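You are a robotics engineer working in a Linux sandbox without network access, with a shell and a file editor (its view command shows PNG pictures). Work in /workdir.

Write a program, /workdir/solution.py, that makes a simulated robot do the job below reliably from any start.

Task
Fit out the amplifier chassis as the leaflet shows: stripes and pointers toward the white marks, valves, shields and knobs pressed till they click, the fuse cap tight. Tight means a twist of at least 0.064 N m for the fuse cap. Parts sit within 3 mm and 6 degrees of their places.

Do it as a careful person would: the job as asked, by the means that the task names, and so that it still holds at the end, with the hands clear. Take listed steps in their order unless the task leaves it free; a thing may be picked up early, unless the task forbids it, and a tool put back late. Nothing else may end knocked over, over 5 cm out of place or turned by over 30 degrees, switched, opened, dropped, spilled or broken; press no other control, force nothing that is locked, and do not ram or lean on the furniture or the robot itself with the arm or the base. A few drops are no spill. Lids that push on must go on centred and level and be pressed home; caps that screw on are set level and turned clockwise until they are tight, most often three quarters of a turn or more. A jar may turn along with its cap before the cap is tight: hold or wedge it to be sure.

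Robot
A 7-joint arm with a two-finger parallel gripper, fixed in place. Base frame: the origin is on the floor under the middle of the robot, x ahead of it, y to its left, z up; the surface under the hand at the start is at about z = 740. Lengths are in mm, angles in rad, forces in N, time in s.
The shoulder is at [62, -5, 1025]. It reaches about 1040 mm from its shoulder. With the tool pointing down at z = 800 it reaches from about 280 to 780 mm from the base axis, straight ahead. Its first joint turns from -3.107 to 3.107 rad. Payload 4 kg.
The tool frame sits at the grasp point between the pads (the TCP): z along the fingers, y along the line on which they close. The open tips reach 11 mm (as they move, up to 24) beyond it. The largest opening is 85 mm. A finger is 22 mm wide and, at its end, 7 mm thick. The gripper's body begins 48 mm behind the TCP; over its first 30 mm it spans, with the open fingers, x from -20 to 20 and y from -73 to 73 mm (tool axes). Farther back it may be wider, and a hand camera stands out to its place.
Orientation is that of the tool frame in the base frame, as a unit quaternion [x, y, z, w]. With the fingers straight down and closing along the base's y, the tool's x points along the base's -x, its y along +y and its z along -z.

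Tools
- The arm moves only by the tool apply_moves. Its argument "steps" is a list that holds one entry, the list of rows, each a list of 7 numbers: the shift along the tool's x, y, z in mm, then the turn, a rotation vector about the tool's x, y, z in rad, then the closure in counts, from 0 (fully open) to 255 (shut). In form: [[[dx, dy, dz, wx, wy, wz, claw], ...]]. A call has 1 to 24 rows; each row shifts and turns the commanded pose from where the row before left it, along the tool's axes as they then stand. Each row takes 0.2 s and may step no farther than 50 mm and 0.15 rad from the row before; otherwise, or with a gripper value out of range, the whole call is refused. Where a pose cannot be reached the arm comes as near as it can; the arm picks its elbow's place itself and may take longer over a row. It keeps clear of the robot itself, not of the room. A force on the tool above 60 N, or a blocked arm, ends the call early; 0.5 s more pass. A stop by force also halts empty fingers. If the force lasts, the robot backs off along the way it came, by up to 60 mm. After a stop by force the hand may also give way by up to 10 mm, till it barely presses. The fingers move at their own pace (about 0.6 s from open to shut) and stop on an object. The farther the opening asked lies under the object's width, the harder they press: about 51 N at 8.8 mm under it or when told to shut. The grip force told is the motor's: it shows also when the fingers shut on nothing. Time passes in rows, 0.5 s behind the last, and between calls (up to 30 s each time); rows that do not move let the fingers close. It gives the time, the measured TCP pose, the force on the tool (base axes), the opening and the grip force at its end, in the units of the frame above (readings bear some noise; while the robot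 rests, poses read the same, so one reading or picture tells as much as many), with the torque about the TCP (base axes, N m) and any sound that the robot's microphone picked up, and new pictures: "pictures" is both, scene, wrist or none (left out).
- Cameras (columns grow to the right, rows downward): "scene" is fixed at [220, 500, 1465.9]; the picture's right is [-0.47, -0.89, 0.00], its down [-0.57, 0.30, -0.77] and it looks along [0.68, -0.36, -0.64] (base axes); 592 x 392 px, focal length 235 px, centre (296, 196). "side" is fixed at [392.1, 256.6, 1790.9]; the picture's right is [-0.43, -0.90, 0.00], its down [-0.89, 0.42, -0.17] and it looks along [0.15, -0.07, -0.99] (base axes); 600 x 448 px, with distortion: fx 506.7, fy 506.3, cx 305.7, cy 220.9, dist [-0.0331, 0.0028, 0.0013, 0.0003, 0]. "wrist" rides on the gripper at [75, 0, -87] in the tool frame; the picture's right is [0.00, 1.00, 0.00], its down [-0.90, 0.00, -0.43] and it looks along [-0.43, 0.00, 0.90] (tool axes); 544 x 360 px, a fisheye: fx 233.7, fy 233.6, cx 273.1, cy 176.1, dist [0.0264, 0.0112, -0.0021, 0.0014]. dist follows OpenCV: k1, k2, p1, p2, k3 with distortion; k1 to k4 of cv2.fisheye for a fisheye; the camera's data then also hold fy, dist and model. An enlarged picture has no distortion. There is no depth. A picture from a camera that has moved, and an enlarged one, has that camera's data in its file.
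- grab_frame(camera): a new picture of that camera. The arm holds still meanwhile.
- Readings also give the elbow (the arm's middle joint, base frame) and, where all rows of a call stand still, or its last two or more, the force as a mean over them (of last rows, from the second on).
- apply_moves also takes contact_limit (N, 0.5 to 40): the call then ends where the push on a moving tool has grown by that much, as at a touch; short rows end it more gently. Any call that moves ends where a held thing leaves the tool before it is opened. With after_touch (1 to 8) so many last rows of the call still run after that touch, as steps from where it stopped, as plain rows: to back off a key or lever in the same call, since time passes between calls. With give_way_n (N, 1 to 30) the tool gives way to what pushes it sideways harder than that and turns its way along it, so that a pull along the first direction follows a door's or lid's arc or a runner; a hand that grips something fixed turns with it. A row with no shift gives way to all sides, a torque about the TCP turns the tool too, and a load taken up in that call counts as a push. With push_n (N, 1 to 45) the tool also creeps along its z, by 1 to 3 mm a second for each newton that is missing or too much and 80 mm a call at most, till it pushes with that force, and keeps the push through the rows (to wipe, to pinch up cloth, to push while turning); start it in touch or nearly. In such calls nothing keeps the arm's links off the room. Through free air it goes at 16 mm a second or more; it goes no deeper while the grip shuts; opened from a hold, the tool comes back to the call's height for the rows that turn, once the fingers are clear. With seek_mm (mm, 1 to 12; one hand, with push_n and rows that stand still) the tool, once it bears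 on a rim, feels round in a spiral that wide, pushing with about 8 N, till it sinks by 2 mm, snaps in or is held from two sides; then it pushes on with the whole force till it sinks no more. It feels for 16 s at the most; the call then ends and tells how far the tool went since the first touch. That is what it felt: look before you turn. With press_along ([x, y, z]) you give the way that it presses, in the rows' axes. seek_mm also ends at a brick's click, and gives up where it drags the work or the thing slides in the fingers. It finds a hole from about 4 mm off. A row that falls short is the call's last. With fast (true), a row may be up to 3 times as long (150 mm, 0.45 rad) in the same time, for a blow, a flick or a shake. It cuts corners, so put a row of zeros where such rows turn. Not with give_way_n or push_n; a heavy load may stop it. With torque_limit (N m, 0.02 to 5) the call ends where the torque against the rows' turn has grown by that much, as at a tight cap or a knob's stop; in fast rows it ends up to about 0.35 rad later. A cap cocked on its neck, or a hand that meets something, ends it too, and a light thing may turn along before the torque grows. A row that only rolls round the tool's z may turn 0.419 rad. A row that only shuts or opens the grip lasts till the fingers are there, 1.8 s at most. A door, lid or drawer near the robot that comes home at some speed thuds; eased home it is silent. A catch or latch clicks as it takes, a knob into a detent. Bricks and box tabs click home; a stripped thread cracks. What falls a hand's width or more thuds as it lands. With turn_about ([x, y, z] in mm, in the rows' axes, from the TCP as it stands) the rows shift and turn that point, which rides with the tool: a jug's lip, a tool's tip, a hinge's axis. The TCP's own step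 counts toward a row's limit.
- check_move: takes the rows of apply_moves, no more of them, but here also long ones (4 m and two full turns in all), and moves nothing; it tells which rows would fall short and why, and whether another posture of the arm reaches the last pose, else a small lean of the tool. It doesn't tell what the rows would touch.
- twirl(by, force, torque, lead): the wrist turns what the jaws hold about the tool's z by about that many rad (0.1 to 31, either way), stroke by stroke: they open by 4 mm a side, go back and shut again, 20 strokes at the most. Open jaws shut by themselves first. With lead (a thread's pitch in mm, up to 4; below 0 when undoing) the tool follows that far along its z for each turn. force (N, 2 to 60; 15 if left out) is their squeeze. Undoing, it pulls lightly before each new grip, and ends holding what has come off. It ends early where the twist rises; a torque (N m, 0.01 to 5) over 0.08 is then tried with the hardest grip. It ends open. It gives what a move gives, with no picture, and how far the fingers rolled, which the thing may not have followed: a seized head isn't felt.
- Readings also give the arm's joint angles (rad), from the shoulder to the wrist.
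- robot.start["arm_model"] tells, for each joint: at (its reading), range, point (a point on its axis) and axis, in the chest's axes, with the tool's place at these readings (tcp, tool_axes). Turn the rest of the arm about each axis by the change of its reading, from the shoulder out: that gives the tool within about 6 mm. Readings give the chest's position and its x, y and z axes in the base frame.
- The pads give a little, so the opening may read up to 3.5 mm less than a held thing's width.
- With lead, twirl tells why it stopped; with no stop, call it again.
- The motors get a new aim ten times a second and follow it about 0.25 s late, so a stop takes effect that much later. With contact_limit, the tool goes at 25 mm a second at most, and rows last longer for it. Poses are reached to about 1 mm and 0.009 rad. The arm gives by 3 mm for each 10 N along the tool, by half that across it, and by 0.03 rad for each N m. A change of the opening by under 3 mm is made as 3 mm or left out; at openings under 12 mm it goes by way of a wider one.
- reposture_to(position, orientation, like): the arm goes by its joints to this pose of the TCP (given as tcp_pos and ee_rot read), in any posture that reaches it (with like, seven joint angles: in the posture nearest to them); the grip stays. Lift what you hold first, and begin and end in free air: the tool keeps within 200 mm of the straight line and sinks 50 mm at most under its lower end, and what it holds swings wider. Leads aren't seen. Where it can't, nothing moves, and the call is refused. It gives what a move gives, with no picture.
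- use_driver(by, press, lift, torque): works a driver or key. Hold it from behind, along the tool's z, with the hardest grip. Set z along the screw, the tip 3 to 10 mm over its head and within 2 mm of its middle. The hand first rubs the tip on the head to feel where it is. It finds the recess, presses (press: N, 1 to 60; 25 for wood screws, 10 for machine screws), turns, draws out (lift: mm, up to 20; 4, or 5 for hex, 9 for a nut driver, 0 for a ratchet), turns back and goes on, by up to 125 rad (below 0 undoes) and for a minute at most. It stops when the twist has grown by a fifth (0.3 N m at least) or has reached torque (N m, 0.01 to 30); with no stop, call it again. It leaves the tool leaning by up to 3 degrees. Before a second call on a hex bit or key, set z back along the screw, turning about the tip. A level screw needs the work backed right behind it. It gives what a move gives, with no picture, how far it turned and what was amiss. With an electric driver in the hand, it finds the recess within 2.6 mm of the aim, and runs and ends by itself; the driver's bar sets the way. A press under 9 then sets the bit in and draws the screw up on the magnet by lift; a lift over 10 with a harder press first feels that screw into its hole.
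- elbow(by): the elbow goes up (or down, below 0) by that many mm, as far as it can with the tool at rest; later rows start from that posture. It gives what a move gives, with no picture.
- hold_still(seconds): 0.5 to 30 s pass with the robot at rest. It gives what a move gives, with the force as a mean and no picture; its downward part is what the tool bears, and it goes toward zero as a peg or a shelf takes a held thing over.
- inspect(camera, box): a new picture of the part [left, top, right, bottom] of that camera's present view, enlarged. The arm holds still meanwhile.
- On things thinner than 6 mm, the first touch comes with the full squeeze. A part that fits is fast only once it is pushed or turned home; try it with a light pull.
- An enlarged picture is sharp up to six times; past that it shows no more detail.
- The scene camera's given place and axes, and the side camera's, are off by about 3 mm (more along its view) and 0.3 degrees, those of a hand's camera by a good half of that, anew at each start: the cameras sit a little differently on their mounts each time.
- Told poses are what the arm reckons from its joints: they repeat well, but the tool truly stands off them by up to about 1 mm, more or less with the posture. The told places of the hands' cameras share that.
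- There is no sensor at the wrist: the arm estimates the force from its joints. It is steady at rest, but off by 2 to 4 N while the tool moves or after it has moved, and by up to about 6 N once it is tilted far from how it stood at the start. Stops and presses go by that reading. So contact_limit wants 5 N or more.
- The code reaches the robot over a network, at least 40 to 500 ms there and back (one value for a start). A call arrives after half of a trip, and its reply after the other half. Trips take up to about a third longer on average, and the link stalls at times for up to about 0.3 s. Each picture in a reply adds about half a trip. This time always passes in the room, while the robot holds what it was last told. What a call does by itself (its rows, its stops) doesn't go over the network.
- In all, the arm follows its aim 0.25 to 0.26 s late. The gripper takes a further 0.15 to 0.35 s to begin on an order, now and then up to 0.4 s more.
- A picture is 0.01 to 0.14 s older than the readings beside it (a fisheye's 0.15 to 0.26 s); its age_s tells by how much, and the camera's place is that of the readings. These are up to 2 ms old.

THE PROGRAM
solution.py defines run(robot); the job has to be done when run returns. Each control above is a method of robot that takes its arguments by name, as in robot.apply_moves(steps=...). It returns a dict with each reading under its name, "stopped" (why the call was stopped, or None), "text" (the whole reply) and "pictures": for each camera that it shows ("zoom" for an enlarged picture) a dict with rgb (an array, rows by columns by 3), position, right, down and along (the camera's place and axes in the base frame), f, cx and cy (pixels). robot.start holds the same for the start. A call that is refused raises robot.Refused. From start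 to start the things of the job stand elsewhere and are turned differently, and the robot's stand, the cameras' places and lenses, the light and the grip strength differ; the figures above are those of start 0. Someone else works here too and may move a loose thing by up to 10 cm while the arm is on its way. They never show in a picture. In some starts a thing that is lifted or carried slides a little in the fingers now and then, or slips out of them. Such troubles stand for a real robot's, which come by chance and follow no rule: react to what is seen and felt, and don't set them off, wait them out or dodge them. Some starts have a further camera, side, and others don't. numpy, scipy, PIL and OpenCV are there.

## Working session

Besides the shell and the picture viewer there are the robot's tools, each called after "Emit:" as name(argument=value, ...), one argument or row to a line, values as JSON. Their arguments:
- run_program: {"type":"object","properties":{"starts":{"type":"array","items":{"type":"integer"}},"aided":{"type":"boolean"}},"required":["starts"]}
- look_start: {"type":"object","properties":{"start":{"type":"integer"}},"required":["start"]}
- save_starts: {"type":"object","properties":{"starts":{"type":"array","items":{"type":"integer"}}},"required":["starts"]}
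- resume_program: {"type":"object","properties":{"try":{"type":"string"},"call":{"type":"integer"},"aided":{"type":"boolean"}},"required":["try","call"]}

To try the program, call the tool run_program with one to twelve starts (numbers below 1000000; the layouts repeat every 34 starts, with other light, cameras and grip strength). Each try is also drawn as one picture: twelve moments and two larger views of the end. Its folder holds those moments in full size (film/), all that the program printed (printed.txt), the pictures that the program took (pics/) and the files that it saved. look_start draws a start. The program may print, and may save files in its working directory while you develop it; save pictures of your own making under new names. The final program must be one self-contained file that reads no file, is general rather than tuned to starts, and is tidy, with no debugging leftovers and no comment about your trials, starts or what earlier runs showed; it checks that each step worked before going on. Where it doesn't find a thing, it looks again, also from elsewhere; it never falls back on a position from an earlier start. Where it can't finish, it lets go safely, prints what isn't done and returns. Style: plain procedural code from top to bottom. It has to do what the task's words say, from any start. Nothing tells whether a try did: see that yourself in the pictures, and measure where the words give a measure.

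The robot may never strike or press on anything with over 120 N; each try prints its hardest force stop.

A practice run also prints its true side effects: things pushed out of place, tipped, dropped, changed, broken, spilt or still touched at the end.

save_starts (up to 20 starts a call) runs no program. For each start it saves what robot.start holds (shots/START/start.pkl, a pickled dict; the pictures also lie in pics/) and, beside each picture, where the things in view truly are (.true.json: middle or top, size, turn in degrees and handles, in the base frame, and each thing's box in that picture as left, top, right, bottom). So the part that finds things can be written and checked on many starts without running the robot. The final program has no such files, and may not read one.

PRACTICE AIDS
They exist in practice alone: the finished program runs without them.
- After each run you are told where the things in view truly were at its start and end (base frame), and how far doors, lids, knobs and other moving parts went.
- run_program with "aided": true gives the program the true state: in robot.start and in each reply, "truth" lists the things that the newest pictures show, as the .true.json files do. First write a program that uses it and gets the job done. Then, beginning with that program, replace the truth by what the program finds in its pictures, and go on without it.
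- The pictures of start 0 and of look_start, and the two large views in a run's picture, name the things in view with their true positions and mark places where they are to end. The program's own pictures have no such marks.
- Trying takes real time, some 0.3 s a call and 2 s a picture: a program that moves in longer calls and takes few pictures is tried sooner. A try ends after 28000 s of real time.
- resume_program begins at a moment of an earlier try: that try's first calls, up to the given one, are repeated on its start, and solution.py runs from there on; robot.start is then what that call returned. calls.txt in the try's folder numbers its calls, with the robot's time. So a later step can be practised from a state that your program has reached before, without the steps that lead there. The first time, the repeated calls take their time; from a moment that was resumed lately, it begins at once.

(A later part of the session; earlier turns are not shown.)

View /workdir/shots/0/pics/000_side.png

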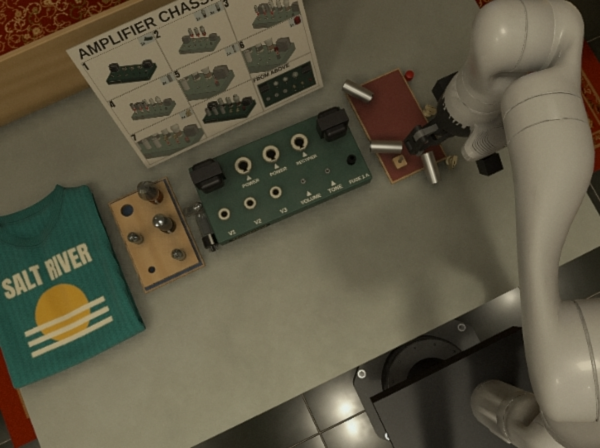

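View /workdir/shots/1/pics/000_side.png

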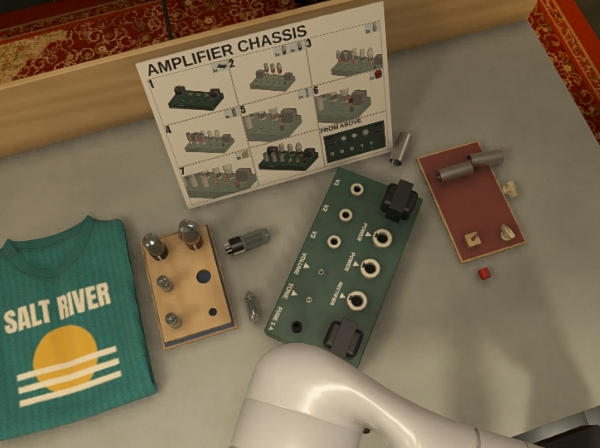

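```bash
cd /workdir; python3 -c "
import json,pickle
for s in range(34):
    th={}
    for c in ['scene','side','wrist']:
        try: t=json.load(open(f'shots/{s}/pics/000_{c}.true.json'))['things']
        except: continue
        for x in t: 
            if 'centre' in x and 'size' in x: th[(x['name'],tuple(x['centre']))]=x
            else: print('ODD',x)
    d=pickle.load(open(f'shots/{s}/start.pkl','rb'))
    print('==',s,d['tcp_pos'],list(d['pictures'])[2:], d['pictures']['scene']['position'], d['pictures']['scene']['f'], d['arm_model']['point'][0], d['chest position'])
    print('   ', '; '.join('%s %s y%d t%d'%(x['name'].replace(' valve','').replace('amplifier ','').replace('pointer ','').replace('valve ',''),[int(v) for v in x['centre']],x['yaw'],x['tilt']) for k,x in sorted(th.items())))
"
```

```text
== 0 [540.7, -57.3, 1013.8] ['side'] [ 220.   500.  1465.9] 235.3 [60.0, 0.0, -128.4] [0.0, -0.0, 1024.6]
    chassis [658, 188, 789] y-92 t0; fuse cap [747, -162, 749] y66 t0; knob [531, -153, 752] y-123 t24; knob [654, -165, 752] y-23 t35; power [617, 375, 755] y-94 t91; power [660, 442, 793] y-90 t0; preamp [592, 442, 783] y-90 t0; preamp [660, 508, 783] y-90 t0; preamp [670, 382, 764] y-110 t48; rectifier [728, 442, 800] y-90 t0; shield board [660, -85, 749] y-90 t0; shield [540, -104, 760] y180 t78; shield [621, -39, 761] y109 t90; shield [757, -40, 761] y18 t90
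== 1 [293.0, 354.2, 1095.6] ['side'] [ 400.  650. 1470.] 277.4 [60.0, 0.0, -128.4] [-0.1, 0.0, 1024.8]
    chassis [551, 190, 789] y139 t0; cartridge fuse [530, -52, 764] y-90 t0; fuse cap [463, -48, 749] y90 t88; knob [523, -118, 758] y103 t0; knob [602, -165, 753] y-78 t27; power [652, 348, 755] y178 t92; power [678, 508, 793] y-90 t0; preamp [532, 373, 751] y-93 t90; preamp [542, 508, 783] y-90 t0; preamp [610, 508, 783] y-90 t0; rectifier [678, 442, 800] y-90 t0; shield [667, -72, 761] y66 t90; shield [676, -142, 761] y-91 t90; shield [750, 7, 753] y51 t90
== 2 [323.7, -326.6, 1053.8] ['side'] [ 400. -500. 1310.] 198.4 [60.0, 0.0, -128.4] [-0.1, -0.0, 1024.9]
    chassis [499, -435, 789] y-135 t0; cartridge fuse [267, -553, 764] y-135 t0; fuse cap [354, -762, 749] y-137 t88; knob [185, -609, 758] y-58 t0; knob [296, -493, 748] y39 t102; power [673, -260, 793] y-135 t0; power [768, -261, 793] y-135 t0; preamp [602, -283, 750] y-135 t90; preamp [672, -165, 783] y-135 t0; preamp [720, -213, 783] y-135 t0; rectifier [721, -308, 800] y-135 t0; shield board [301, -633, 749] y-135 t0; shield [66, -554, 754] y-1 t90; shield [295, -578, 761] y39 t90; shield [354, -591, 761] y45 t104
== 3 [476.3, -103.6, 1089.8] ['side'] [ 400.  -650.  1318.7] 250.4 [60.0, 0.0, -128.4] [0.2, -0.1, 1024.8]
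    chassis [640, 55, 789] y90 t0; leaflet [380, 94, 873] y90 t0; fuse cap [772, 341, 749] y93 t90; knob [529, 375, 758] y-125 t0; knob [578, 398, 758] y168 t0; power [572, -258, 793] y90 t0; power [640, -192, 793] y90 t0; preamp [592, -134, 750] y69 t90; preamp [708, -258, 783] y90 t0; preamp [708, -192, 783] y90 t0; rectifier [572, -192, 800] y90 t0; rack [640, -225, 750] y90 t0; shield [630, 396, 761] y82 t90; shield [674, 344, 761] y163 t90; shield [770, 474, 754] y-125 t90
== 4 [430.5, -160.9, 1073.9] ['side'] [  50.   500.  1478.7] 244.8 [60.0, 0.0, -128.4] [0.1, 0.0, 1024.8]
    chassis [552, 205, 789] y5 t0; fuse cap [634, -35, 757] y-139 t0; knob [497, -123, 748] y-111 t102; knob [623, -99, 758] y47 t0; power [543, 390, 755] y65 t92; power [678, 558, 793] y-90 t0; preamp [542, 492, 783] y-90 t0; preamp [542, 558, 783] y-90 t0; preamp [618, 422, 750] y-153 t90; rectifier [677, 406, 758] y151 t87; shield board [601, -45, 749] y-103 t0; shield [560, -12, 761] y18 t90; shield [656, 80, 754] y129 t90; shield [702, -102, 761] y-4 t90
ODD {'name': 't-shirt', 'centre': [652.0, -455.0, 751.0], 'corners': [[488.0, -314.0, 752.0], [490.0, -597.0, 750.0], [809.0, -592.0, 766.0], [811.0, -317.0, 747.0]], 'top_z': 773.0, 'own_corners': [[495.0, -500.0, 749.0], [495.0, -408.0, 750.0], [597.0, -355.0, 750.0], [597.0, -556.0, 750.0]], 'lies_open': 0.29, 'neck': [469.0, -455.0, 742.0], 'box': [205, 161, 277, 192]}
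ODD {'name': 't-shirt', 'centre': [652.0, -455.0, 751.0], 'corners': [[488.0, -314.0, 752.0], [490.0, -597.0, 750.0], [809.0, -592.0, 766.0], [811.0, -317.0, 747.0]], 'top_z': 773.0, 'own_corners': [[495.0, -500.0, 749.0], [495.0, -408.0, 750.0], [597.0, -355.0, 750.0], [597.0, -556.0, 750.0]], 'lies_open': 0.29, 'neck': [469.0, -455.0, 742.0], 'box': [101, 85, 245, 214]}
ODD {'name': 't-shirt', 'centre': [652.0, -455.0, 751.0], 'corners': [[488.0, -314.0, 752.0], [490.0, -597.0, 750.0], [809.0, -592.0, 766.0], [811.0, -317.0, 747.0]], 'top_z': 773.0, 'own_corners': [[495.0, -500.0, 749.0], [495.0, -408.0, 750.0], [597.0, -355.0, 750.0], [597.0, -556.0, 750.0]], 'lies_open': 0.29, 'neck': [469.0, -455.0, 742.0], 'box': [122, 112, 266, 272]}
== 5 [453.9, -298.4, 1048.6] ['side'] [ 220.   500.  1318.7] 198.4 [60.0, 0.0, -128.4] [-0.1, 0.2, 1024.7]
    chassis [702, 37, 789] y168 t0; leaflet [391, 6, 873] y93 t0; fuse cap [719, 426, 749] y96 t87; knob [507, 282, 748] y-115 t108; knob [675, 391, 758] y47 t0; power [572, -258, 793] y90 t0; power [654, -135, 755] y-66 t92; preamp [580, -122, 750] y45 t90; preamp [708, -258, 783] y90 t0; preamp [708, -192, 783] y90 t0; rectifier [572, -192, 800] y90 t0; rack [640, -225, 750] y90 t0; shield [449, 322, 754] y10 t90; shield [613, 368, 780] y90 t0; shield [677, 314, 761] y53 t90
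== 6 [389.0, 245.2, 1113.5] ['side'] [  50.  -500.  1318.7] 302.5 [60.0, 0.0, -128.4] [-0.0, -0.1, 1024.7]
    chassis [557, 187, 789] y128 t0; fuse cap [589, -35, 757] y29 t0; knob [600, -94, 758] y81 t0; knob [640, -183, 748] y-71 t102; power [610, 442, 793] y-90 t0; power [678, 508, 793] y-90 t0; preamp [542, 442, 783] y-90 t0; preamp [542, 508, 783] y-90 t0; preamp [610, 508, 783] y-90 t0; rectifier [678, 442, 800] y-90 t0; shield [484, -70, 759] y-180 t100; shield [707, -103, 761] y-99 t90; shield [726, -240, 754] y100 t90
== 7 [386.9, -252.6, 1113.7] ['side'] [ 400.   650.  1478.7] 266.2 [60.0, 0.0, -128.4] [-0.2, -0.3, 1024.7]
    chassis [573, 67, 789] y-88 t0; cartridge fuse [530, -152, 764] y-90 t0; fuse cap [522, -194, 757] y-28 t0; knob [567, -201, 758] y68 t0; knob [584, -140, 758] y-129 t0; power [618, 281, 755] y114 t91; power [678, 408, 793] y-90 t0; preamp [542, 342, 783] y-90 t0; preamp [542, 408, 783] y-90 t0; preamp [565, 294, 750] y-173 t90; rectifier [678, 342, 800] y-90 t0; shield board [610, -185, 749] y-90 t0; shield [537, -264, 759] y-90 t100; shield [660, -164, 761] y-61 t90; shield [833, -301, 754] y-19 t90
== 8 [464.8, -271.1, 1028.5] ['side'] [  50.   500.  1478.7] 283.9 [60.0, 0.0, -128.4] [-0.1, 0.0, 1024.9]
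    chassis [573, 105, 789] y-91 t0; fuse cap [563, -122, 757] y180 t0; knob [695, -169, 758] y39 t0; knob [706, -226, 758] y44 t0; power [610, 342, 793] y-90 t0; power [678, 408, 793] y-90 t0; preamp [542, 342, 783] y-90 t0; preamp [542, 408, 783] y-90 t0; preamp [610, 408, 783] y-90 t0; rectifier [678, 342, 800] y-90 t0; shield board [609, -186, 749] y-94 t0; shield [619, -109, 759] y86 t80; shield [682, -114, 759] y86 t80; shield [703, -361, 754] y133 t90
== 9 [287.6, 357.6, 1102.8] ['side'] [ 400.   499.8 1478.2] 274.3 [60.0, 0.0, -128.4] [-0.1, -0.1, 1024.7]
    chassis [610, 195, 789] y-90 t0; fuse cap [530, 2, 749] y-6 t88; knob [572, -36, 758] y-176 t0; knob [587, -109, 758] y111 t0; power [617, 385, 756] y-100 t92; power [678, 508, 793] y-90 t0; preamp [542, 442, 783] y-90 t0; preamp [542, 508, 783] y-90 t0; preamp [610, 508, 783] y-90 t0; rectifier [678, 442, 800] y-90 t0; shield [596, -296, 754] y74 t90; shield [621, -22, 761] y99 t90; shield [729, -70, 760] y0 t102
== 10 [455.9, -60.5, 1063.2] ['side'] [ 220.  -650.  1318.7] 201.3 [60.0, 0.0, -128.4] [0.0, -0.1, 1024.8]
    chassis [509, -487, 789] y-23 t0; leaflet [280, -271, 873] y45 t0; fuse cap [802, -288, 749] y-137 t88; knob [662, -295, 754] y-42 t30; knob [731, -262, 758] y-133 t0; power [222, -587, 793] y45 t0; power [317, -588, 793] y45 t0; preamp [270, -635, 783] y45 t0; preamp [318, -683, 783] y45 t0; preamp [365, -636, 783] y45 t0; rectifier [269, -540, 800] y45 t0; shield board [689, -216, 749] y45 t0; shield [662, -118, 761] y130 t90; shield [678, -169, 761] y115 t90; shield [771, -384, 754] y94 t90
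== 11 [450.5, -93.8, 1100.4] ['side'] [  50.  500. 1470.] 225.2 [60.0, 0.0, -128.4] [-0.0, 0.3, 1024.6]
    chassis [578, 176, 789] y-93 t0; fuse cap [674, -91, 757] y52 t0; knob [505, -81, 758] y-102 t0; knob [594, -111, 758] y83 t0; power [537, 371, 755] y-106 t93; power [678, 508, 793] y-90 t0; preamp [542, 508, 783] y-90 t0; preamp [600, 377, 750] y15 t90; preamp [658, 353, 750] y87 t90; rectifier [678, 442, 800] y-90 t0; shield board [610, -85, 749] y-90 t0; shield [591, -57, 761] y111 t90; shield [701, -39, 761] y92 t90; shield [737, -255, 754] y-53 t90
ODD {'name': 't-shirt', 'centre': [139.0, -783.0, 751.0], 'corners': [[123.0, -568.0, 752.0], [-76.0, -769.0, 750.0], [153.0, -991.0, 766.0], [349.0, -798.0, 747.0]], 'top_z': 773.0, 'own_corners': [[-4.0, -704.0, 749.0], [61.0, -639.0, 750.0], [171.0, -673.0, 750.0], [29.0, -815.0, 750.0]], 'lies_open': 0.29, 'neck': [9.0, -654.0, 742.0], 'box': [318, 243, 450, 392]}
ODD {'name': 't-shirt', 'centre': [139.0, -783.0, 751.0], 'corners': [[123.0, -568.0, 752.0], [-76.0, -769.0, 750.0], [153.0, -991.0, 766.0], [349.0, -798.0, 747.0]], 'top_z': 773.0, 'own_corners': [[-4.0, -704.0, 749.0], [61.0, -639.0, 750.0], [171.0, -673.0, 750.0], [29.0, -815.0, 750.0]], 'lies_open': 0.29, 'neck': [9.0, -654.0, 742.0], 'box': [10, 132, 169, 296]}
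ODD {'name': 't-shirt', 'centre': [139.0, -783.0, 751.0], 'corners': [[123.0, -568.0, 752.0], [-76.0, -769.0, 750.0], [153.0, -991.0, 766.0], [349.0, -798.0, 747.0]], 'top_z': 773.0, 'own_corners': [[-4.0, -704.0, 749.0], [61.0, -639.0, 750.0], [171.0, -673.0, 750.0], [29.0, -815.0, 750.0]], 'lies_open': 0.29, 'neck': [9.0, -654.0, 742.0], 'box': [40, -1, 211, 232]}
== 12 [119.5, -444.6, 1044.2] ['side'] [ 220.  -500.  1478.7] 198.4 [60.0, 0.0, -128.4] [-0.0, -0.1, 1024.7]
    chassis [515, -462, 789] y132 t0; leaflet [248, -300, 873] y45 t0; fuse cap [829, -260, 749] y-28 t87; knob [633, -293, 748] y-145 t102; knob [737, -215, 758] y75 t0; power [222, -587, 793] y45 t0; power [317, -588, 793] y45 t0; preamp [318, -683, 783] y45 t0; preamp [365, -636, 783] y45 t0; preamp [369, -545, 750] y17 t90; rectifier [269, -540, 800] y45 t0; rack [293, -612, 750] y45 t0; shield [610, -152, 761] y146 t90; shield [621, -227, 761] y-150 t90; shield [662, -94, 761] y45 t105
== 13 [434.0, 151.9, 1053.6] ['side'] [ 220.   650.  1318.7] 237.7 [60.0, 0.0, -128.4] [0.1, 0.1, 1024.6]
    chassis [548, 189, 789] y-9 t0; fuse cap [571, -60, 757] y68 t0; knob [604, 8, 748] y-93 t102; knob [647, -22, 758] y151 t0; power [610, 442, 793] y-90 t0; power [678, 508, 793] y-90 t0; preamp [542, 442, 783] y-90 t0; preamp [542, 508, 783] y-90 t0; preamp [610, 346, 751] y90 t90; rectifier [678, 442, 800] y-90 t0; shield board [610, -85, 749] y-90 t0; shield [389, -136, 754] y-167 t90; shield [636, -110, 761] y-82 t90; shield [703, -77, 761] y65 t90
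== 14 [320.1, -321.0, 1099.9] ['side'] [ 400.  500. 1310.] 245.1 [60.0, 0.0, -128.4] [-0.2, 0.1, 1024.7]
    chassis [600, -14, 789] y-90 t0; fuse cap [466, -259, 749] y-96 t87; knob [461, -322, 748] y162 t102; knob [587, -239, 758] y165 t0; power [610, 242, 793] y-90 t0; power [678, 308, 793] y-90 t0; preamp [542, 308, 783] y-90 t0; preamp [565, 170, 750] y-92 t90; preamp [610, 308, 783] y-90 t0; rectifier [678, 242, 800] y-90 t0; shield [580, -292, 761] y-98 t90; shield [668, -339, 761] y-110 t90; shield [726, -347, 758] y0 t99
== 15 [359.0, -287.2, 1081.5] ['side'] [ 400.  -500.  1457.3] 245.4 [60.0, 0.0, -128.4] [0.0, 0.1, 1024.8]
    chassis [648, 67, 789] y-170 t0; fuse cap [727, -216, 757] y-43 t0; knob [680, -253, 753] y177 t12; knob [812, -168, 758] y-39 t0; power [707, 270, 755] y26 t92; power [710, 342, 793] y-93 t0; preamp [645, 412, 783] y-93 t0; preamp [655, 276, 750] y-40 t90; preamp [758, 263, 750] y-16 t90; rectifier [778, 339, 800] y-93 t0; shield [516, -182, 754] y-13 t90; shield [654, -175, 761] y31 t90; shield [670, -118, 761] y36 t90
== 16 [424.9, 175.8, 1048.8] ['side'] [  50.  -500.  1318.7] 285.4 [60.0, 0.0, -128.4] [-0.0, -0.0, 1024.8]
    chassis [586, 200, 789] y-90 t0; cartridge fuse [530, -52, 764] y-90 t0; fuse cap [618, -87, 757] y-175 t0; knob [597, -42, 758] y153 t0; knob [700, -115, 758] y-93 t0; power [610, 442, 793] y-90 t0; power [678, 508, 793] y-90 t0; preamp [542, 442, 783] y-90 t0; preamp [542, 508, 783] y-90 t0; preamp [610, 508, 783] y-90 t0; rectifier [678, 442, 800] y-90 t0; shield board [610, -85, 749] y-90 t0; shield [641, -239, 754] y89 t90; shield [656, 1, 757] y58 t96; shield [715, 4, 754] y76 t90
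== 17 [449.1, -101.3, 1108.4] ['side'] [  50.   500.  1478.7] 242.6 [60.0, 0.0, -128.4] [-0.1, 0.1, 1024.9]
    chassis [588, 98, 789] y-96 t0; fuse cap [561, -171, 757] y12 t0; knob [605, -150, 758] y-105 t0; knob [654, -159, 758] y-21 t0; power [610, 342, 793] y-90 t0; power [678, 408, 793] y-90 t0; preamp [542, 342, 783] y-90 t0; preamp [542, 408, 783] y-90 t0; preamp [610, 408, 783] y-90 t0; rectifier [678, 342, 800] y-90 t0; shield board [610, -185, 749] y-90 t0; shield [500, -361, 754] y-123 t90; shield [539, -324, 754] y-144 t90; shield [695, -218, 780] y-90 t0
ODD {'name': 't-shirt', 'centre': [652.0, -455.0, 751.0], 'corners': [[488.0, -314.0, 752.0], [490.0, -597.0, 750.0], [809.0, -592.0, 766.0], [811.0, -317.0, 747.0]], 'top_z': 773.0, 'own_corners': [[495.0, -500.0, 749.0], [495.0, -408.0, 750.0], [597.0, -355.0, 750.0], [597.0, -556.0, 750.0]], 'lies_open': 0.29, 'neck': [469.0, -455.0, 742.0], 'box': [389, 195, 485, 253]}
ODD {'name': 't-shirt', 'centre': [652.0, -455.0, 751.0], 'corners': [[488.0, -314.0, 752.0], [490.0, -597.0, 750.0], [809.0, -592.0, 766.0], [811.0, -317.0, 747.0]], 'top_z': 773.0, 'own_corners': [[495.0, -500.0, 749.0], [495.0, -408.0, 750.0], [597.0, -355.0, 750.0], [597.0, -556.0, 750.0]], 'lies_open': 0.29, 'neck': [469.0, -455.0, 742.0], 'box': [165, 57, 310, 170]}
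ODD {'name': 't-shirt', 'centre': [652.0, -455.0, 751.0], 'corners': [[488.0, -314.0, 752.0], [490.0, -597.0, 750.0], [809.0, -592.0, 766.0], [811.0, -317.0, 747.0]], 'top_z': 773.0, 'own_corners': [[495.0, -500.0, 749.0], [495.0, -408.0, 750.0], [597.0, -355.0, 750.0], [597.0, -556.0, 750.0]], 'lies_open': 0.29, 'neck': [469.0, -455.0, 742.0], 'box': [100, 103, 250, 274]}
== 18 [474.2, -265.0, 1027.7] ['side'] [ 400.   650.  1478.7] 236.1 [60.0, 0.0, -128.4] [-0.0, -0.0, 1024.9]
    chassis [640, 55, 789] y90 t0; leaflet [390, 101, 873] y89 t0; fuse cap [728, 412, 749] y39 t0; knob [608, 359, 758] y-172 t0; knob [655, 305, 758] y-149 t0; power [572, -258, 793] y90 t0; power [698, -139, 755] y79 t92; preamp [640, -258, 783] y90 t0; preamp [646, -151, 759] y-29 t120; preamp [708, -192, 783] y90 t0; rectifier [572, -192, 800] y90 t0; rack [640, -225, 750] y90 t0; shield [529, 258, 759] y-90 t100; shield [608, 277, 761] y-80 t90; shield [767, 300, 758] y0 t99
== 19 [456.3, 54.6, 1081.1] ['side'] [  50. -650. 1470.] 228.5 [60.0, 0.0, -128.4] [-0.1, 0.1, 1024.8]
    chassis [601, -10, 789] y-90 t0; fuse cap [682, -340, 757] y30 t0; knob [480, -328, 750] y-42 t0; knob [639, -198, 748] y-99 t102; power [610, 242, 793] y-90 t0; power [678, 308, 793] y-90 t0; preamp [542, 308, 783] y-90 t0; preamp [606, 197, 750] y-82 t90; preamp [610, 308, 783] y-90 t0; rectifier [678, 242, 800] y-90 t0; rack [610, 275, 750] y-90 t0; shield [624, -299, 761] y-124 t90; shield [693, -230, 761] y75 t90; shield [758, -233, 754] y-125 t90
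== 20 [440.5, -132.6, 1107.9] ['side'] [ 220.   500.  1478.7] 281.2 [60.0, 0.0, -128.4] [-0.0, 0.1, 1024.9]
    chassis [592, 202, 789] y-104 t0; fuse cap [644, -49, 757] y0 t0; knob [573, -49, 758] y-161 t0; knob [577, -120, 758] y-60 t0; power [610, 442, 793] y-90 t0; power [678, 508, 793] y-90 t0; preamp [542, 442, 783] y-90 t0; preamp [542, 508, 783] y-90 t0; preamp [610, 508, 783] y-90 t0; rectifier [678, 442, 800] y-90 t0; shield board [610, -85, 749] y-90 t0; shield [391, -28, 754] y159 t90; shield [510, -135, 761] y172 t90; shield [708, -10, 759] y90 t80
ODD {'name': 't-shirt', 'centre': [648.0, 455.0, 751.0], 'corners': [[812.0, 314.0, 752.0], [810.0, 597.0, 750.0], [491.0, 593.0, 766.0], [489.0, 318.0, 747.0]], 'top_z': 773.0, 'own_corners': [[805.0, 500.0, 749.0], [805.0, 408.0, 750.0], [703.0, 355.0, 750.0], [703.0, 556.0, 750.0]], 'lies_open': 0.29, 'neck': [831.0, 455.0, 742.0], 'box': [215, 167, 297, 215]}
ODD {'name': 't-shirt', 'centre': [648.0, 455.0, 751.0], 'corners': [[812.0, 314.0, 752.0], [810.0, 597.0, 750.0], [491.0, 593.0, 766.0], [489.0, 318.0, 747.0]], 'top_z': 773.0, 'own_corners': [[805.0, 500.0, 749.0], [805.0, 408.0, 750.0], [703.0, 355.0, 750.0], [703.0, 556.0, 750.0]], 'lies_open': 0.29, 'neck': [831.0, 455.0, 742.0], 'box': [392, 26, 572, 197]}
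ODD {'name': 't-shirt', 'centre': [648.0, 455.0, 751.0], 'corners': [[812.0, 314.0, 752.0], [810.0, 597.0, 750.0], [491.0, 593.0, 766.0], [489.0, 318.0, 747.0]], 'top_z': 773.0, 'own_corners': [[805.0, 500.0, 749.0], [805.0, 408.0, 750.0], [703.0, 355.0, 750.0], [703.0, 556.0, 750.0]], 'lies_open': 0.29, 'neck': [831.0, 455.0, 742.0], 'box': [317, 124, 464, 275]}
== 21 [471.7, 211.4, 1039.3] ['side'] [ 220. -500. 1470.] 245.6 [60.0, 0.0, -128.4] [-0.0, -0.0, 1025.0]
    chassis [660, -55, 789] y-90 t0; cartridge fuse [580, -302, 764] y-90 t0; fuse cap [719, -422, 749] y-3 t90; knob [582, -255, 753] y111 t22; knob [645, -292, 758] y18 t0; power [660, 192, 793] y-90 t0; power [728, 258, 793] y-90 t0; preamp [592, 258, 783] y-90 t0; preamp [658, 126, 750] y-90 t90; preamp [660, 258, 783] y-90 t0; rectifier [728, 192, 800] y-90 t0; rack [660, 225, 750] y-90 t0; shield [628, -370, 761] y-130 t90; shield [679, -359, 761] y-81 t90; shield [756, -349, 761] y-24 t90
ODD {'name': 't-shirt', 'centre': [648.0, 555.0, 751.0], 'corners': [[812.0, 414.0, 752.0], [810.0, 697.0, 750.0], [491.0, 693.0, 766.0], [489.0, 418.0, 747.0]], 'top_z': 773.0, 'own_corners': [[805.0, 600.0, 749.0], [805.0, 508.0, 750.0], [703.0, 455.0, 750.0], [703.0, 656.0, 750.0]], 'lies_open': 0.29, 'neck': [831.0, 555.0, 742.0], 'box': [303, 109, 382, 143]}
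ODD {'name': 't-shirt', 'centre': [648.0, 555.0, 751.0], 'corners': [[812.0, 414.0, 752.0], [810.0, 697.0, 750.0], [491.0, 693.0, 766.0], [489.0, 418.0, 747.0]], 'top_z': 773.0, 'own_corners': [[805.0, 600.0, 749.0], [805.0, 508.0, 750.0], [703.0, 455.0, 750.0], [703.0, 656.0, 750.0]], 'lies_open': 0.29, 'neck': [831.0, 555.0, 742.0], 'box': [-4, 65, 143, 263]}
ODD {'name': 't-shirt', 'centre': [648.0, 555.0, 751.0], 'corners': [[812.0, 414.0, 752.0], [810.0, 697.0, 750.0], [491.0, 693.0, 766.0], [489.0, 418.0, 747.0]], 'top_z': 773.0, 'own_corners': [[805.0, 600.0, 749.0], [805.0, 508.0, 750.0], [703.0, 455.0, 750.0], [703.0, 656.0, 750.0]], 'lies_open': 0.29, 'neck': [831.0, 555.0, 742.0], 'box': [337, 124, 480, 274]}
== 22 [475.5, 263.2, 1030.6] ['side'] [  50. -500. 1310.] 239.9 [60.0, 0.0, -128.4] [0.1, 0.1, 1024.8]
    chassis [660, 45, 789] y-90 t0; cartridge fuse [580, -202, 764] y-90 t0; fuse cap [702, -325, 749] y176 t87; knob [574, -277, 758] y147 t0; knob [602, -152, 750] y-167 t0; power [660, 292, 793] y-90 t0; power [728, 358, 793] y-90 t0; preamp [592, 358, 783] y-90 t0; preamp [636, 235, 750] y-110 t90; preamp [660, 358, 783] y-90 t0; rectifier [728, 292, 800] y-90 t0; rack [660, 325, 750] y-90 t0; shield [620, -232, 761] y-84 t90; shield [701, -177, 761] y94 t90; shield [783, -257, 759] y0 t101
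ODD {'name': 't-shirt', 'centre': [652.0, -455.0, 751.0], 'corners': [[488.0, -314.0, 752.0], [490.0, -597.0, 750.0], [809.0, -592.0, 766.0], [811.0, -317.0, 747.0]], 'top_z': 773.0, 'own_corners': [[495.0, -500.0, 749.0], [495.0, -408.0, 750.0], [597.0, -355.0, 750.0], [597.0, -556.0, 750.0]], 'lies_open': 0.29, 'neck': [469.0, -455.0, 742.0], 'box': [356, 144, 446, 200]}
ODD {'name': 't-shirt', 'centre': [652.0, -455.0, 751.0], 'corners': [[488.0, -314.0, 752.0], [490.0, -597.0, 750.0], [809.0, -592.0, 766.0], [811.0, -317.0, 747.0]], 'top_z': 773.0, 'own_corners': [[495.0, -500.0, 749.0], [495.0, -408.0, 750.0], [597.0, -355.0, 750.0], [597.0, -556.0, 750.0]], 'lies_open': 0.29, 'neck': [469.0, -455.0, 742.0], 'box': [45, 46, 229, 211]}
ODD {'name': 't-shirt', 'centre': [652.0, -455.0, 751.0], 'corners': [[488.0, -314.0, 752.0], [490.0, -597.0, 750.0], [809.0, -592.0, 766.0], [811.0, -317.0, 747.0]], 'top_z': 773.0, 'own_corners': [[495.0, -500.0, 749.0], [495.0, -408.0, 750.0], [597.0, -355.0, 750.0], [597.0, -556.0, 750.0]], 'lies_open': 0.29, 'neck': [469.0, -455.0, 742.0], 'box': [57, 74, 200, 256]}
== 23 [523.5, -146.2, 1030.4] ['side'] [ 220.  500. 1479.] 233.7 [60.0, 0.0, -128.4] [-0.1, 0.0, 1024.6]
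    chassis [658, 68, 789] y83 t0; leaflet [384, 16, 873] y89 t0; fuse cap [765, 396, 749] y101 t0; knob [598, 377, 758] y-94 t0; knob [612, 319, 758] y141 t0; power [572, -258, 793] y90 t0; power [640, -192, 793] y90 t0; preamp [640, -258, 783] y90 t0; preamp [690, -122, 750] y93 t90; preamp [708, -258, 783] y90 t0; rectifier [578, -131, 758] y-90 t87; rack [640, -225, 750] y90 t0; shield [555, 302, 780] y90 t0; shield [672, 315, 761] y-142 t90; shield [734, 350, 761] y0 t90
== 24 [465.6, -281.3, 1017.7] ['side'] [  50.  -500.  1478.7] 298.7 [60.0, 0.0, -128.4] [0.0, -0.1, 1024.9]
    chassis [610, 145, 789] y-90 t0; fuse cap [526, -220, 749] y1 t88; knob [625, -58, 754] y-34 t24; knob [696, -139, 758] y141 t0; power [585, 333, 783] y109 t32; power [678, 458, 793] y-90 t0; preamp [542, 392, 783] y-90 t0; preamp [542, 458, 783] y-90 t0; preamp [610, 458, 783] y-90 t0; rectifier [678, 392, 800] y-90 t0; shield board [610, -135, 749] y-90 t0; shield [636, -121, 761] y55 t90; shield [674, -274, 754] y87 t90; shield [677, -68, 761] y90 t104
== 25 [456.9, -52.2, 1055.7] ['side'] [ 220.  -500.  1478.7] 237.2 [60.0, 0.0, -128.4] [0.1, -0.0, 1024.7]
    chassis [508, -451, 789] y-133 t0; cartridge fuse [267, -553, 764] y-135 t0; fuse cap [154, -602, 749] y94 t90; knob [253, -634, 758] y-105 t0; knob [349, -645, 758] y-37 t0; power [673, -260, 793] y-135 t0; power [768, -261, 793] y-135 t0; preamp [603, -264, 750] y-36 t90; preamp [625, -212, 783] y-135 t0; preamp [672, -165, 783] y-135 t0; rectifier [721, -308, 800] y-135 t0; rack [697, -237, 750] y-135 t0; shield [289, -671, 761] y-49 t90; shield [306, -571, 761] y33 t90; shield [353, -727, 761] y37 t90
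== 26 [243.9, 390.4, 1027.6] ['side'] [  50. -650. 1470.] 262.0 [60.0, 0.0, -128.4] [-0.1, 0.0, 1024.9]
    chassis [601, 151, 789] y-89 t0; fuse cap [531, -226, 749] y24 t90; knob [493, -42, 748] y151 t103; knob [607, -41, 748] y92 t102; power [610, 392, 793] y-90 t0; power [678, 458, 793] y-90 t0; preamp [542, 458, 783] y-90 t0; preamp [551, 332, 750] y-87 t90; preamp [610, 458, 783] y-90 t0; rectifier [678, 392, 800] y-90 t0; shield [492, -134, 760] y-180 t78; shield [636, -194, 761] y-102 t90; shield [829, -173, 754] y5 t90
== 27 [471.9, -85.8, 1010.5] ['side'] [  50. -500. 1319.] 274.7 [60.0, 0.0, -128.4] [0.1, -0.1, 1024.7]
    chassis [626, 73, 789] y-90 t0; fuse cap [694, -276, 749] y6 t88; knob [472, -97, 750] y139 t180; knob [499, -306, 748] y80 t102; power [565, 259, 755] y-84 t91; power [678, 408, 793] y-90 t0; preamp [542, 342, 783] y-90 t0; preamp [542, 408, 783] y-90 t0; preamp [610, 408, 783] y-90 t0; rectifier [678, 342, 800] y-90 t0; shield board [610, -185, 749] y-90 t0; shield [567, -246, 761] y-86 t90; shield [612, -154, 761] y-38 t90; shield [695, -152, 780] y-90 t0
== 28 [385.1, 180.5, 1032.4] ['side'] [ 400.  650. 1470.] 256.8 [60.0, 0.0, -128.4] [-0.2, 0.1, 1024.8]
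    chassis [623, 166, 789] y88 t0; leaflet [392, 118, 873] y90 t0; cartridge fuse [720, 402, 764] y90 t0; fuse cap [609, 497, 757] y-15 t0; knob [583, 374, 758] y16 t0; knob [624, 384, 758] y6 t0; power [572, -158, 793] y90 t0; power [640, -92, 793] y90 t0; preamp [640, -158, 783] y90 t0; preamp [674, -33, 750] y68 t90; preamp [708, -158, 783] y90 t0; rectifier [572, -92, 800] y90 t0; shield [454, 432, 754] y-15 t90; shield [575, 449, 761] y-117 t90; shield [768, 436, 759] y0 t81
== 29 [537.6, -79.8, 1004.3] ['side'] [ 220.  650. 1470.] 262.9 [60.0, 0.0, -128.4] [0.1, 0.0, 1024.8]
    chassis [610, 145, 789] y-90 t0; fuse cap [591, -153, 757] y-132 t0; knob [587, -216, 752] y-18 t23; knob [704, -219, 750] y0 t0; power [610, 392, 793] y-90 t0; power [678, 458, 793] y-90 t0; preamp [542, 458, 783] y-90 t0; preamp [610, 458, 783] y-90 t0; preamp [657, 337, 750] y-107 t90; rectifier [678, 392, 800] y-90 t0; shield board [610, -135, 749] y-90 t0; shield [610, -294, 754] y-116 t90; shield [676, -141, 761] y-151 t90; shield [743, -46, 754] y43 t90
== 30 [483.7, -69.0, 1047.6] ['side'] [ 220.   500.  1478.7] 306.6 [60.0, 0.0, -128.4] [0.0, -0.1, 1025.0]
    chassis [544, 259, 789] y-7 t0; cartridge fuse [530, -52, 764] y-90 t0; fuse cap [632, -113, 757] y-68 t0; knob [493, -165, 752] y-58 t25; knob [589, -31, 758] y84 t0; power [610, 442, 793] y-90 t0; power [678, 508, 793] y-90 t0; preamp [542, 442, 783] y-90 t0; preamp [544, 378, 750] y-119 t90; preamp [610, 508, 783] y-90 t0; rectifier [678, 442, 800] y-90 t0; shield board [610, -85, 749] y-90 t0; shield [489, 98, 754] y101 t90; shield [569, -163, 759] y-90 t99; shield [695, -118, 780] y-90 t0
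== 31 [342.0, 273.7, 1061.1] ['side'] [ 400.   500.  1306.3] 273.5 [60.0, 0.0, -128.4] [-0.0, 0.1, 1025.0]
    chassis [695, 94, 789] y-173 t0; leaflet [378, 154, 873] y88 t0; fuse cap [570, 427, 749] y75 t87; knob [609, 355, 758] y177 t0; knob [678, 314, 758] y-17 t0; power [637, -195, 793] y85 t0; power [648, -110, 755] y-46 t92; preamp [695, -109, 750] y108 t90; preamp [699, -267, 783] y85 t0; preamp [702, -135, 750] y92 t90; rectifier [585, -108, 758] y114 t87; shield board [640, 335, 749] y90 t0; shield [546, 349, 761] y-173 t90; shield [555, 302, 780] y90 t0; shield [683, 413, 759] y90 t80
ODD {'name': 't-shirt', 'centre': [598.0, 405.0, 751.0], 'corners': [[762.0, 264.0, 752.0], [760.0, 547.0, 750.0], [441.0, 543.0, 766.0], [439.0, 268.0, 747.0]], 'top_z': 773.0, 'own_corners': [[755.0, 450.0, 749.0], [755.0, 358.0, 750.0], [653.0, 305.0, 750.0], [653.0, 506.0, 750.0]], 'lies_open': 0.29, 'neck': [781.0, 405.0, 742.0], 'box': [71, 199, 199, 261]}
ODD {'name': 't-shirt', 'centre': [598.0, 405.0, 751.0], 'corners': [[762.0, 264.0, 752.0], [760.0, 547.0, 750.0], [441.0, 543.0, 766.0], [439.0, 268.0, 747.0]], 'top_z': 773.0, 'own_corners': [[755.0, 450.0, 749.0], [755.0, 358.0, 750.0], [653.0, 305.0, 750.0], [653.0, 506.0, 750.0]], 'lies_open': 0.29, 'neck': [781.0, 405.0, 742.0], 'box': [-4, 53, 155, 234]}
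ODD {'name': 't-shirt', 'centre': [598.0, 405.0, 751.0], 'corners': [[762.0, 264.0, 752.0], [760.0, 547.0, 750.0], [441.0, 543.0, 766.0], [439.0, 268.0, 747.0]], 'top_z': 773.0, 'own_corners': [[755.0, 450.0, 749.0], [755.0, 358.0, 750.0], [653.0, 305.0, 750.0], [653.0, 506.0, 750.0]], 'lies_open': 0.29, 'neck': [781.0, 405.0, 742.0], 'box': [301, 132, 457, 284]}
== 32 [414.5, 198.1, 1016.9] ['side'] [  50. -500. 1310.] 269.8 [60.0, 0.0, -128.4] [0.1, -0.1, 1024.8]
    chassis [562, -163, 789] y3 t0; cartridge fuse [530, -352, 764] y-90 t0; fuse cap [634, -441, 757] y103 t0; knob [548, -483, 748] y77 t108; knob [590, -352, 758] y64 t0; power [648, 58, 755] y-145 t92; power [678, 208, 793] y-90 t0; preamp [542, 208, 783] y-90 t0; preamp [586, 66, 750] y61 t90; preamp [610, 208, 783] y-90 t0; rectifier [678, 142, 800] y-90 t0; rack [610, 175, 750] y-90 t0; shield [576, -414, 761] y3 t90; shield [657, -272, 754] y-51 t90; shield [658, -357, 761] y165 t90
== 33 [399.2, 133.7, 1067.9] ['side'] [  50.  -500.  1318.7] 306.7 [60.0, 0.0, -128.4] [0.0, -0.1, 1024.7]
    chassis [581, 93, 789] y-95 t0; fuse cap [642, -148, 757] y148 t0; knob [569, -163, 758] y-99 t0; knob [589, -111, 755] y43 t32; power [610, 342, 793] y-90 t0; power [678, 408, 793] y-90 t0; preamp [542, 342, 783] y-90 t0; preamp [542, 408, 783] y-90 t0; preamp [610, 408, 783] y-90 t0; rectifier [678, 342, 800] y-90 t0; shield [616, -224, 761] y38 t90; shield [712, -313, 754] y99 t90; shield [727, -208, 760] y0 t77
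```

```bash
cd /workdir; mkdir -p tmp; python3 -c "
from PIL import Image
import numpy as np
for k,rng in enumerate([range(0,12),range(12,24),range(24,34)]):
    W=Image.new('RGB',(600*3,448*4))
    for i,s in enumerate(rng):
        im=Image.open(f'shots/{s}/pics/000_side.png'); W.paste(im,((i%3)*600,(i//3)*448))
    W.save(f'tmp/sheet{k}.png')
"
```

```text
(no output)
```

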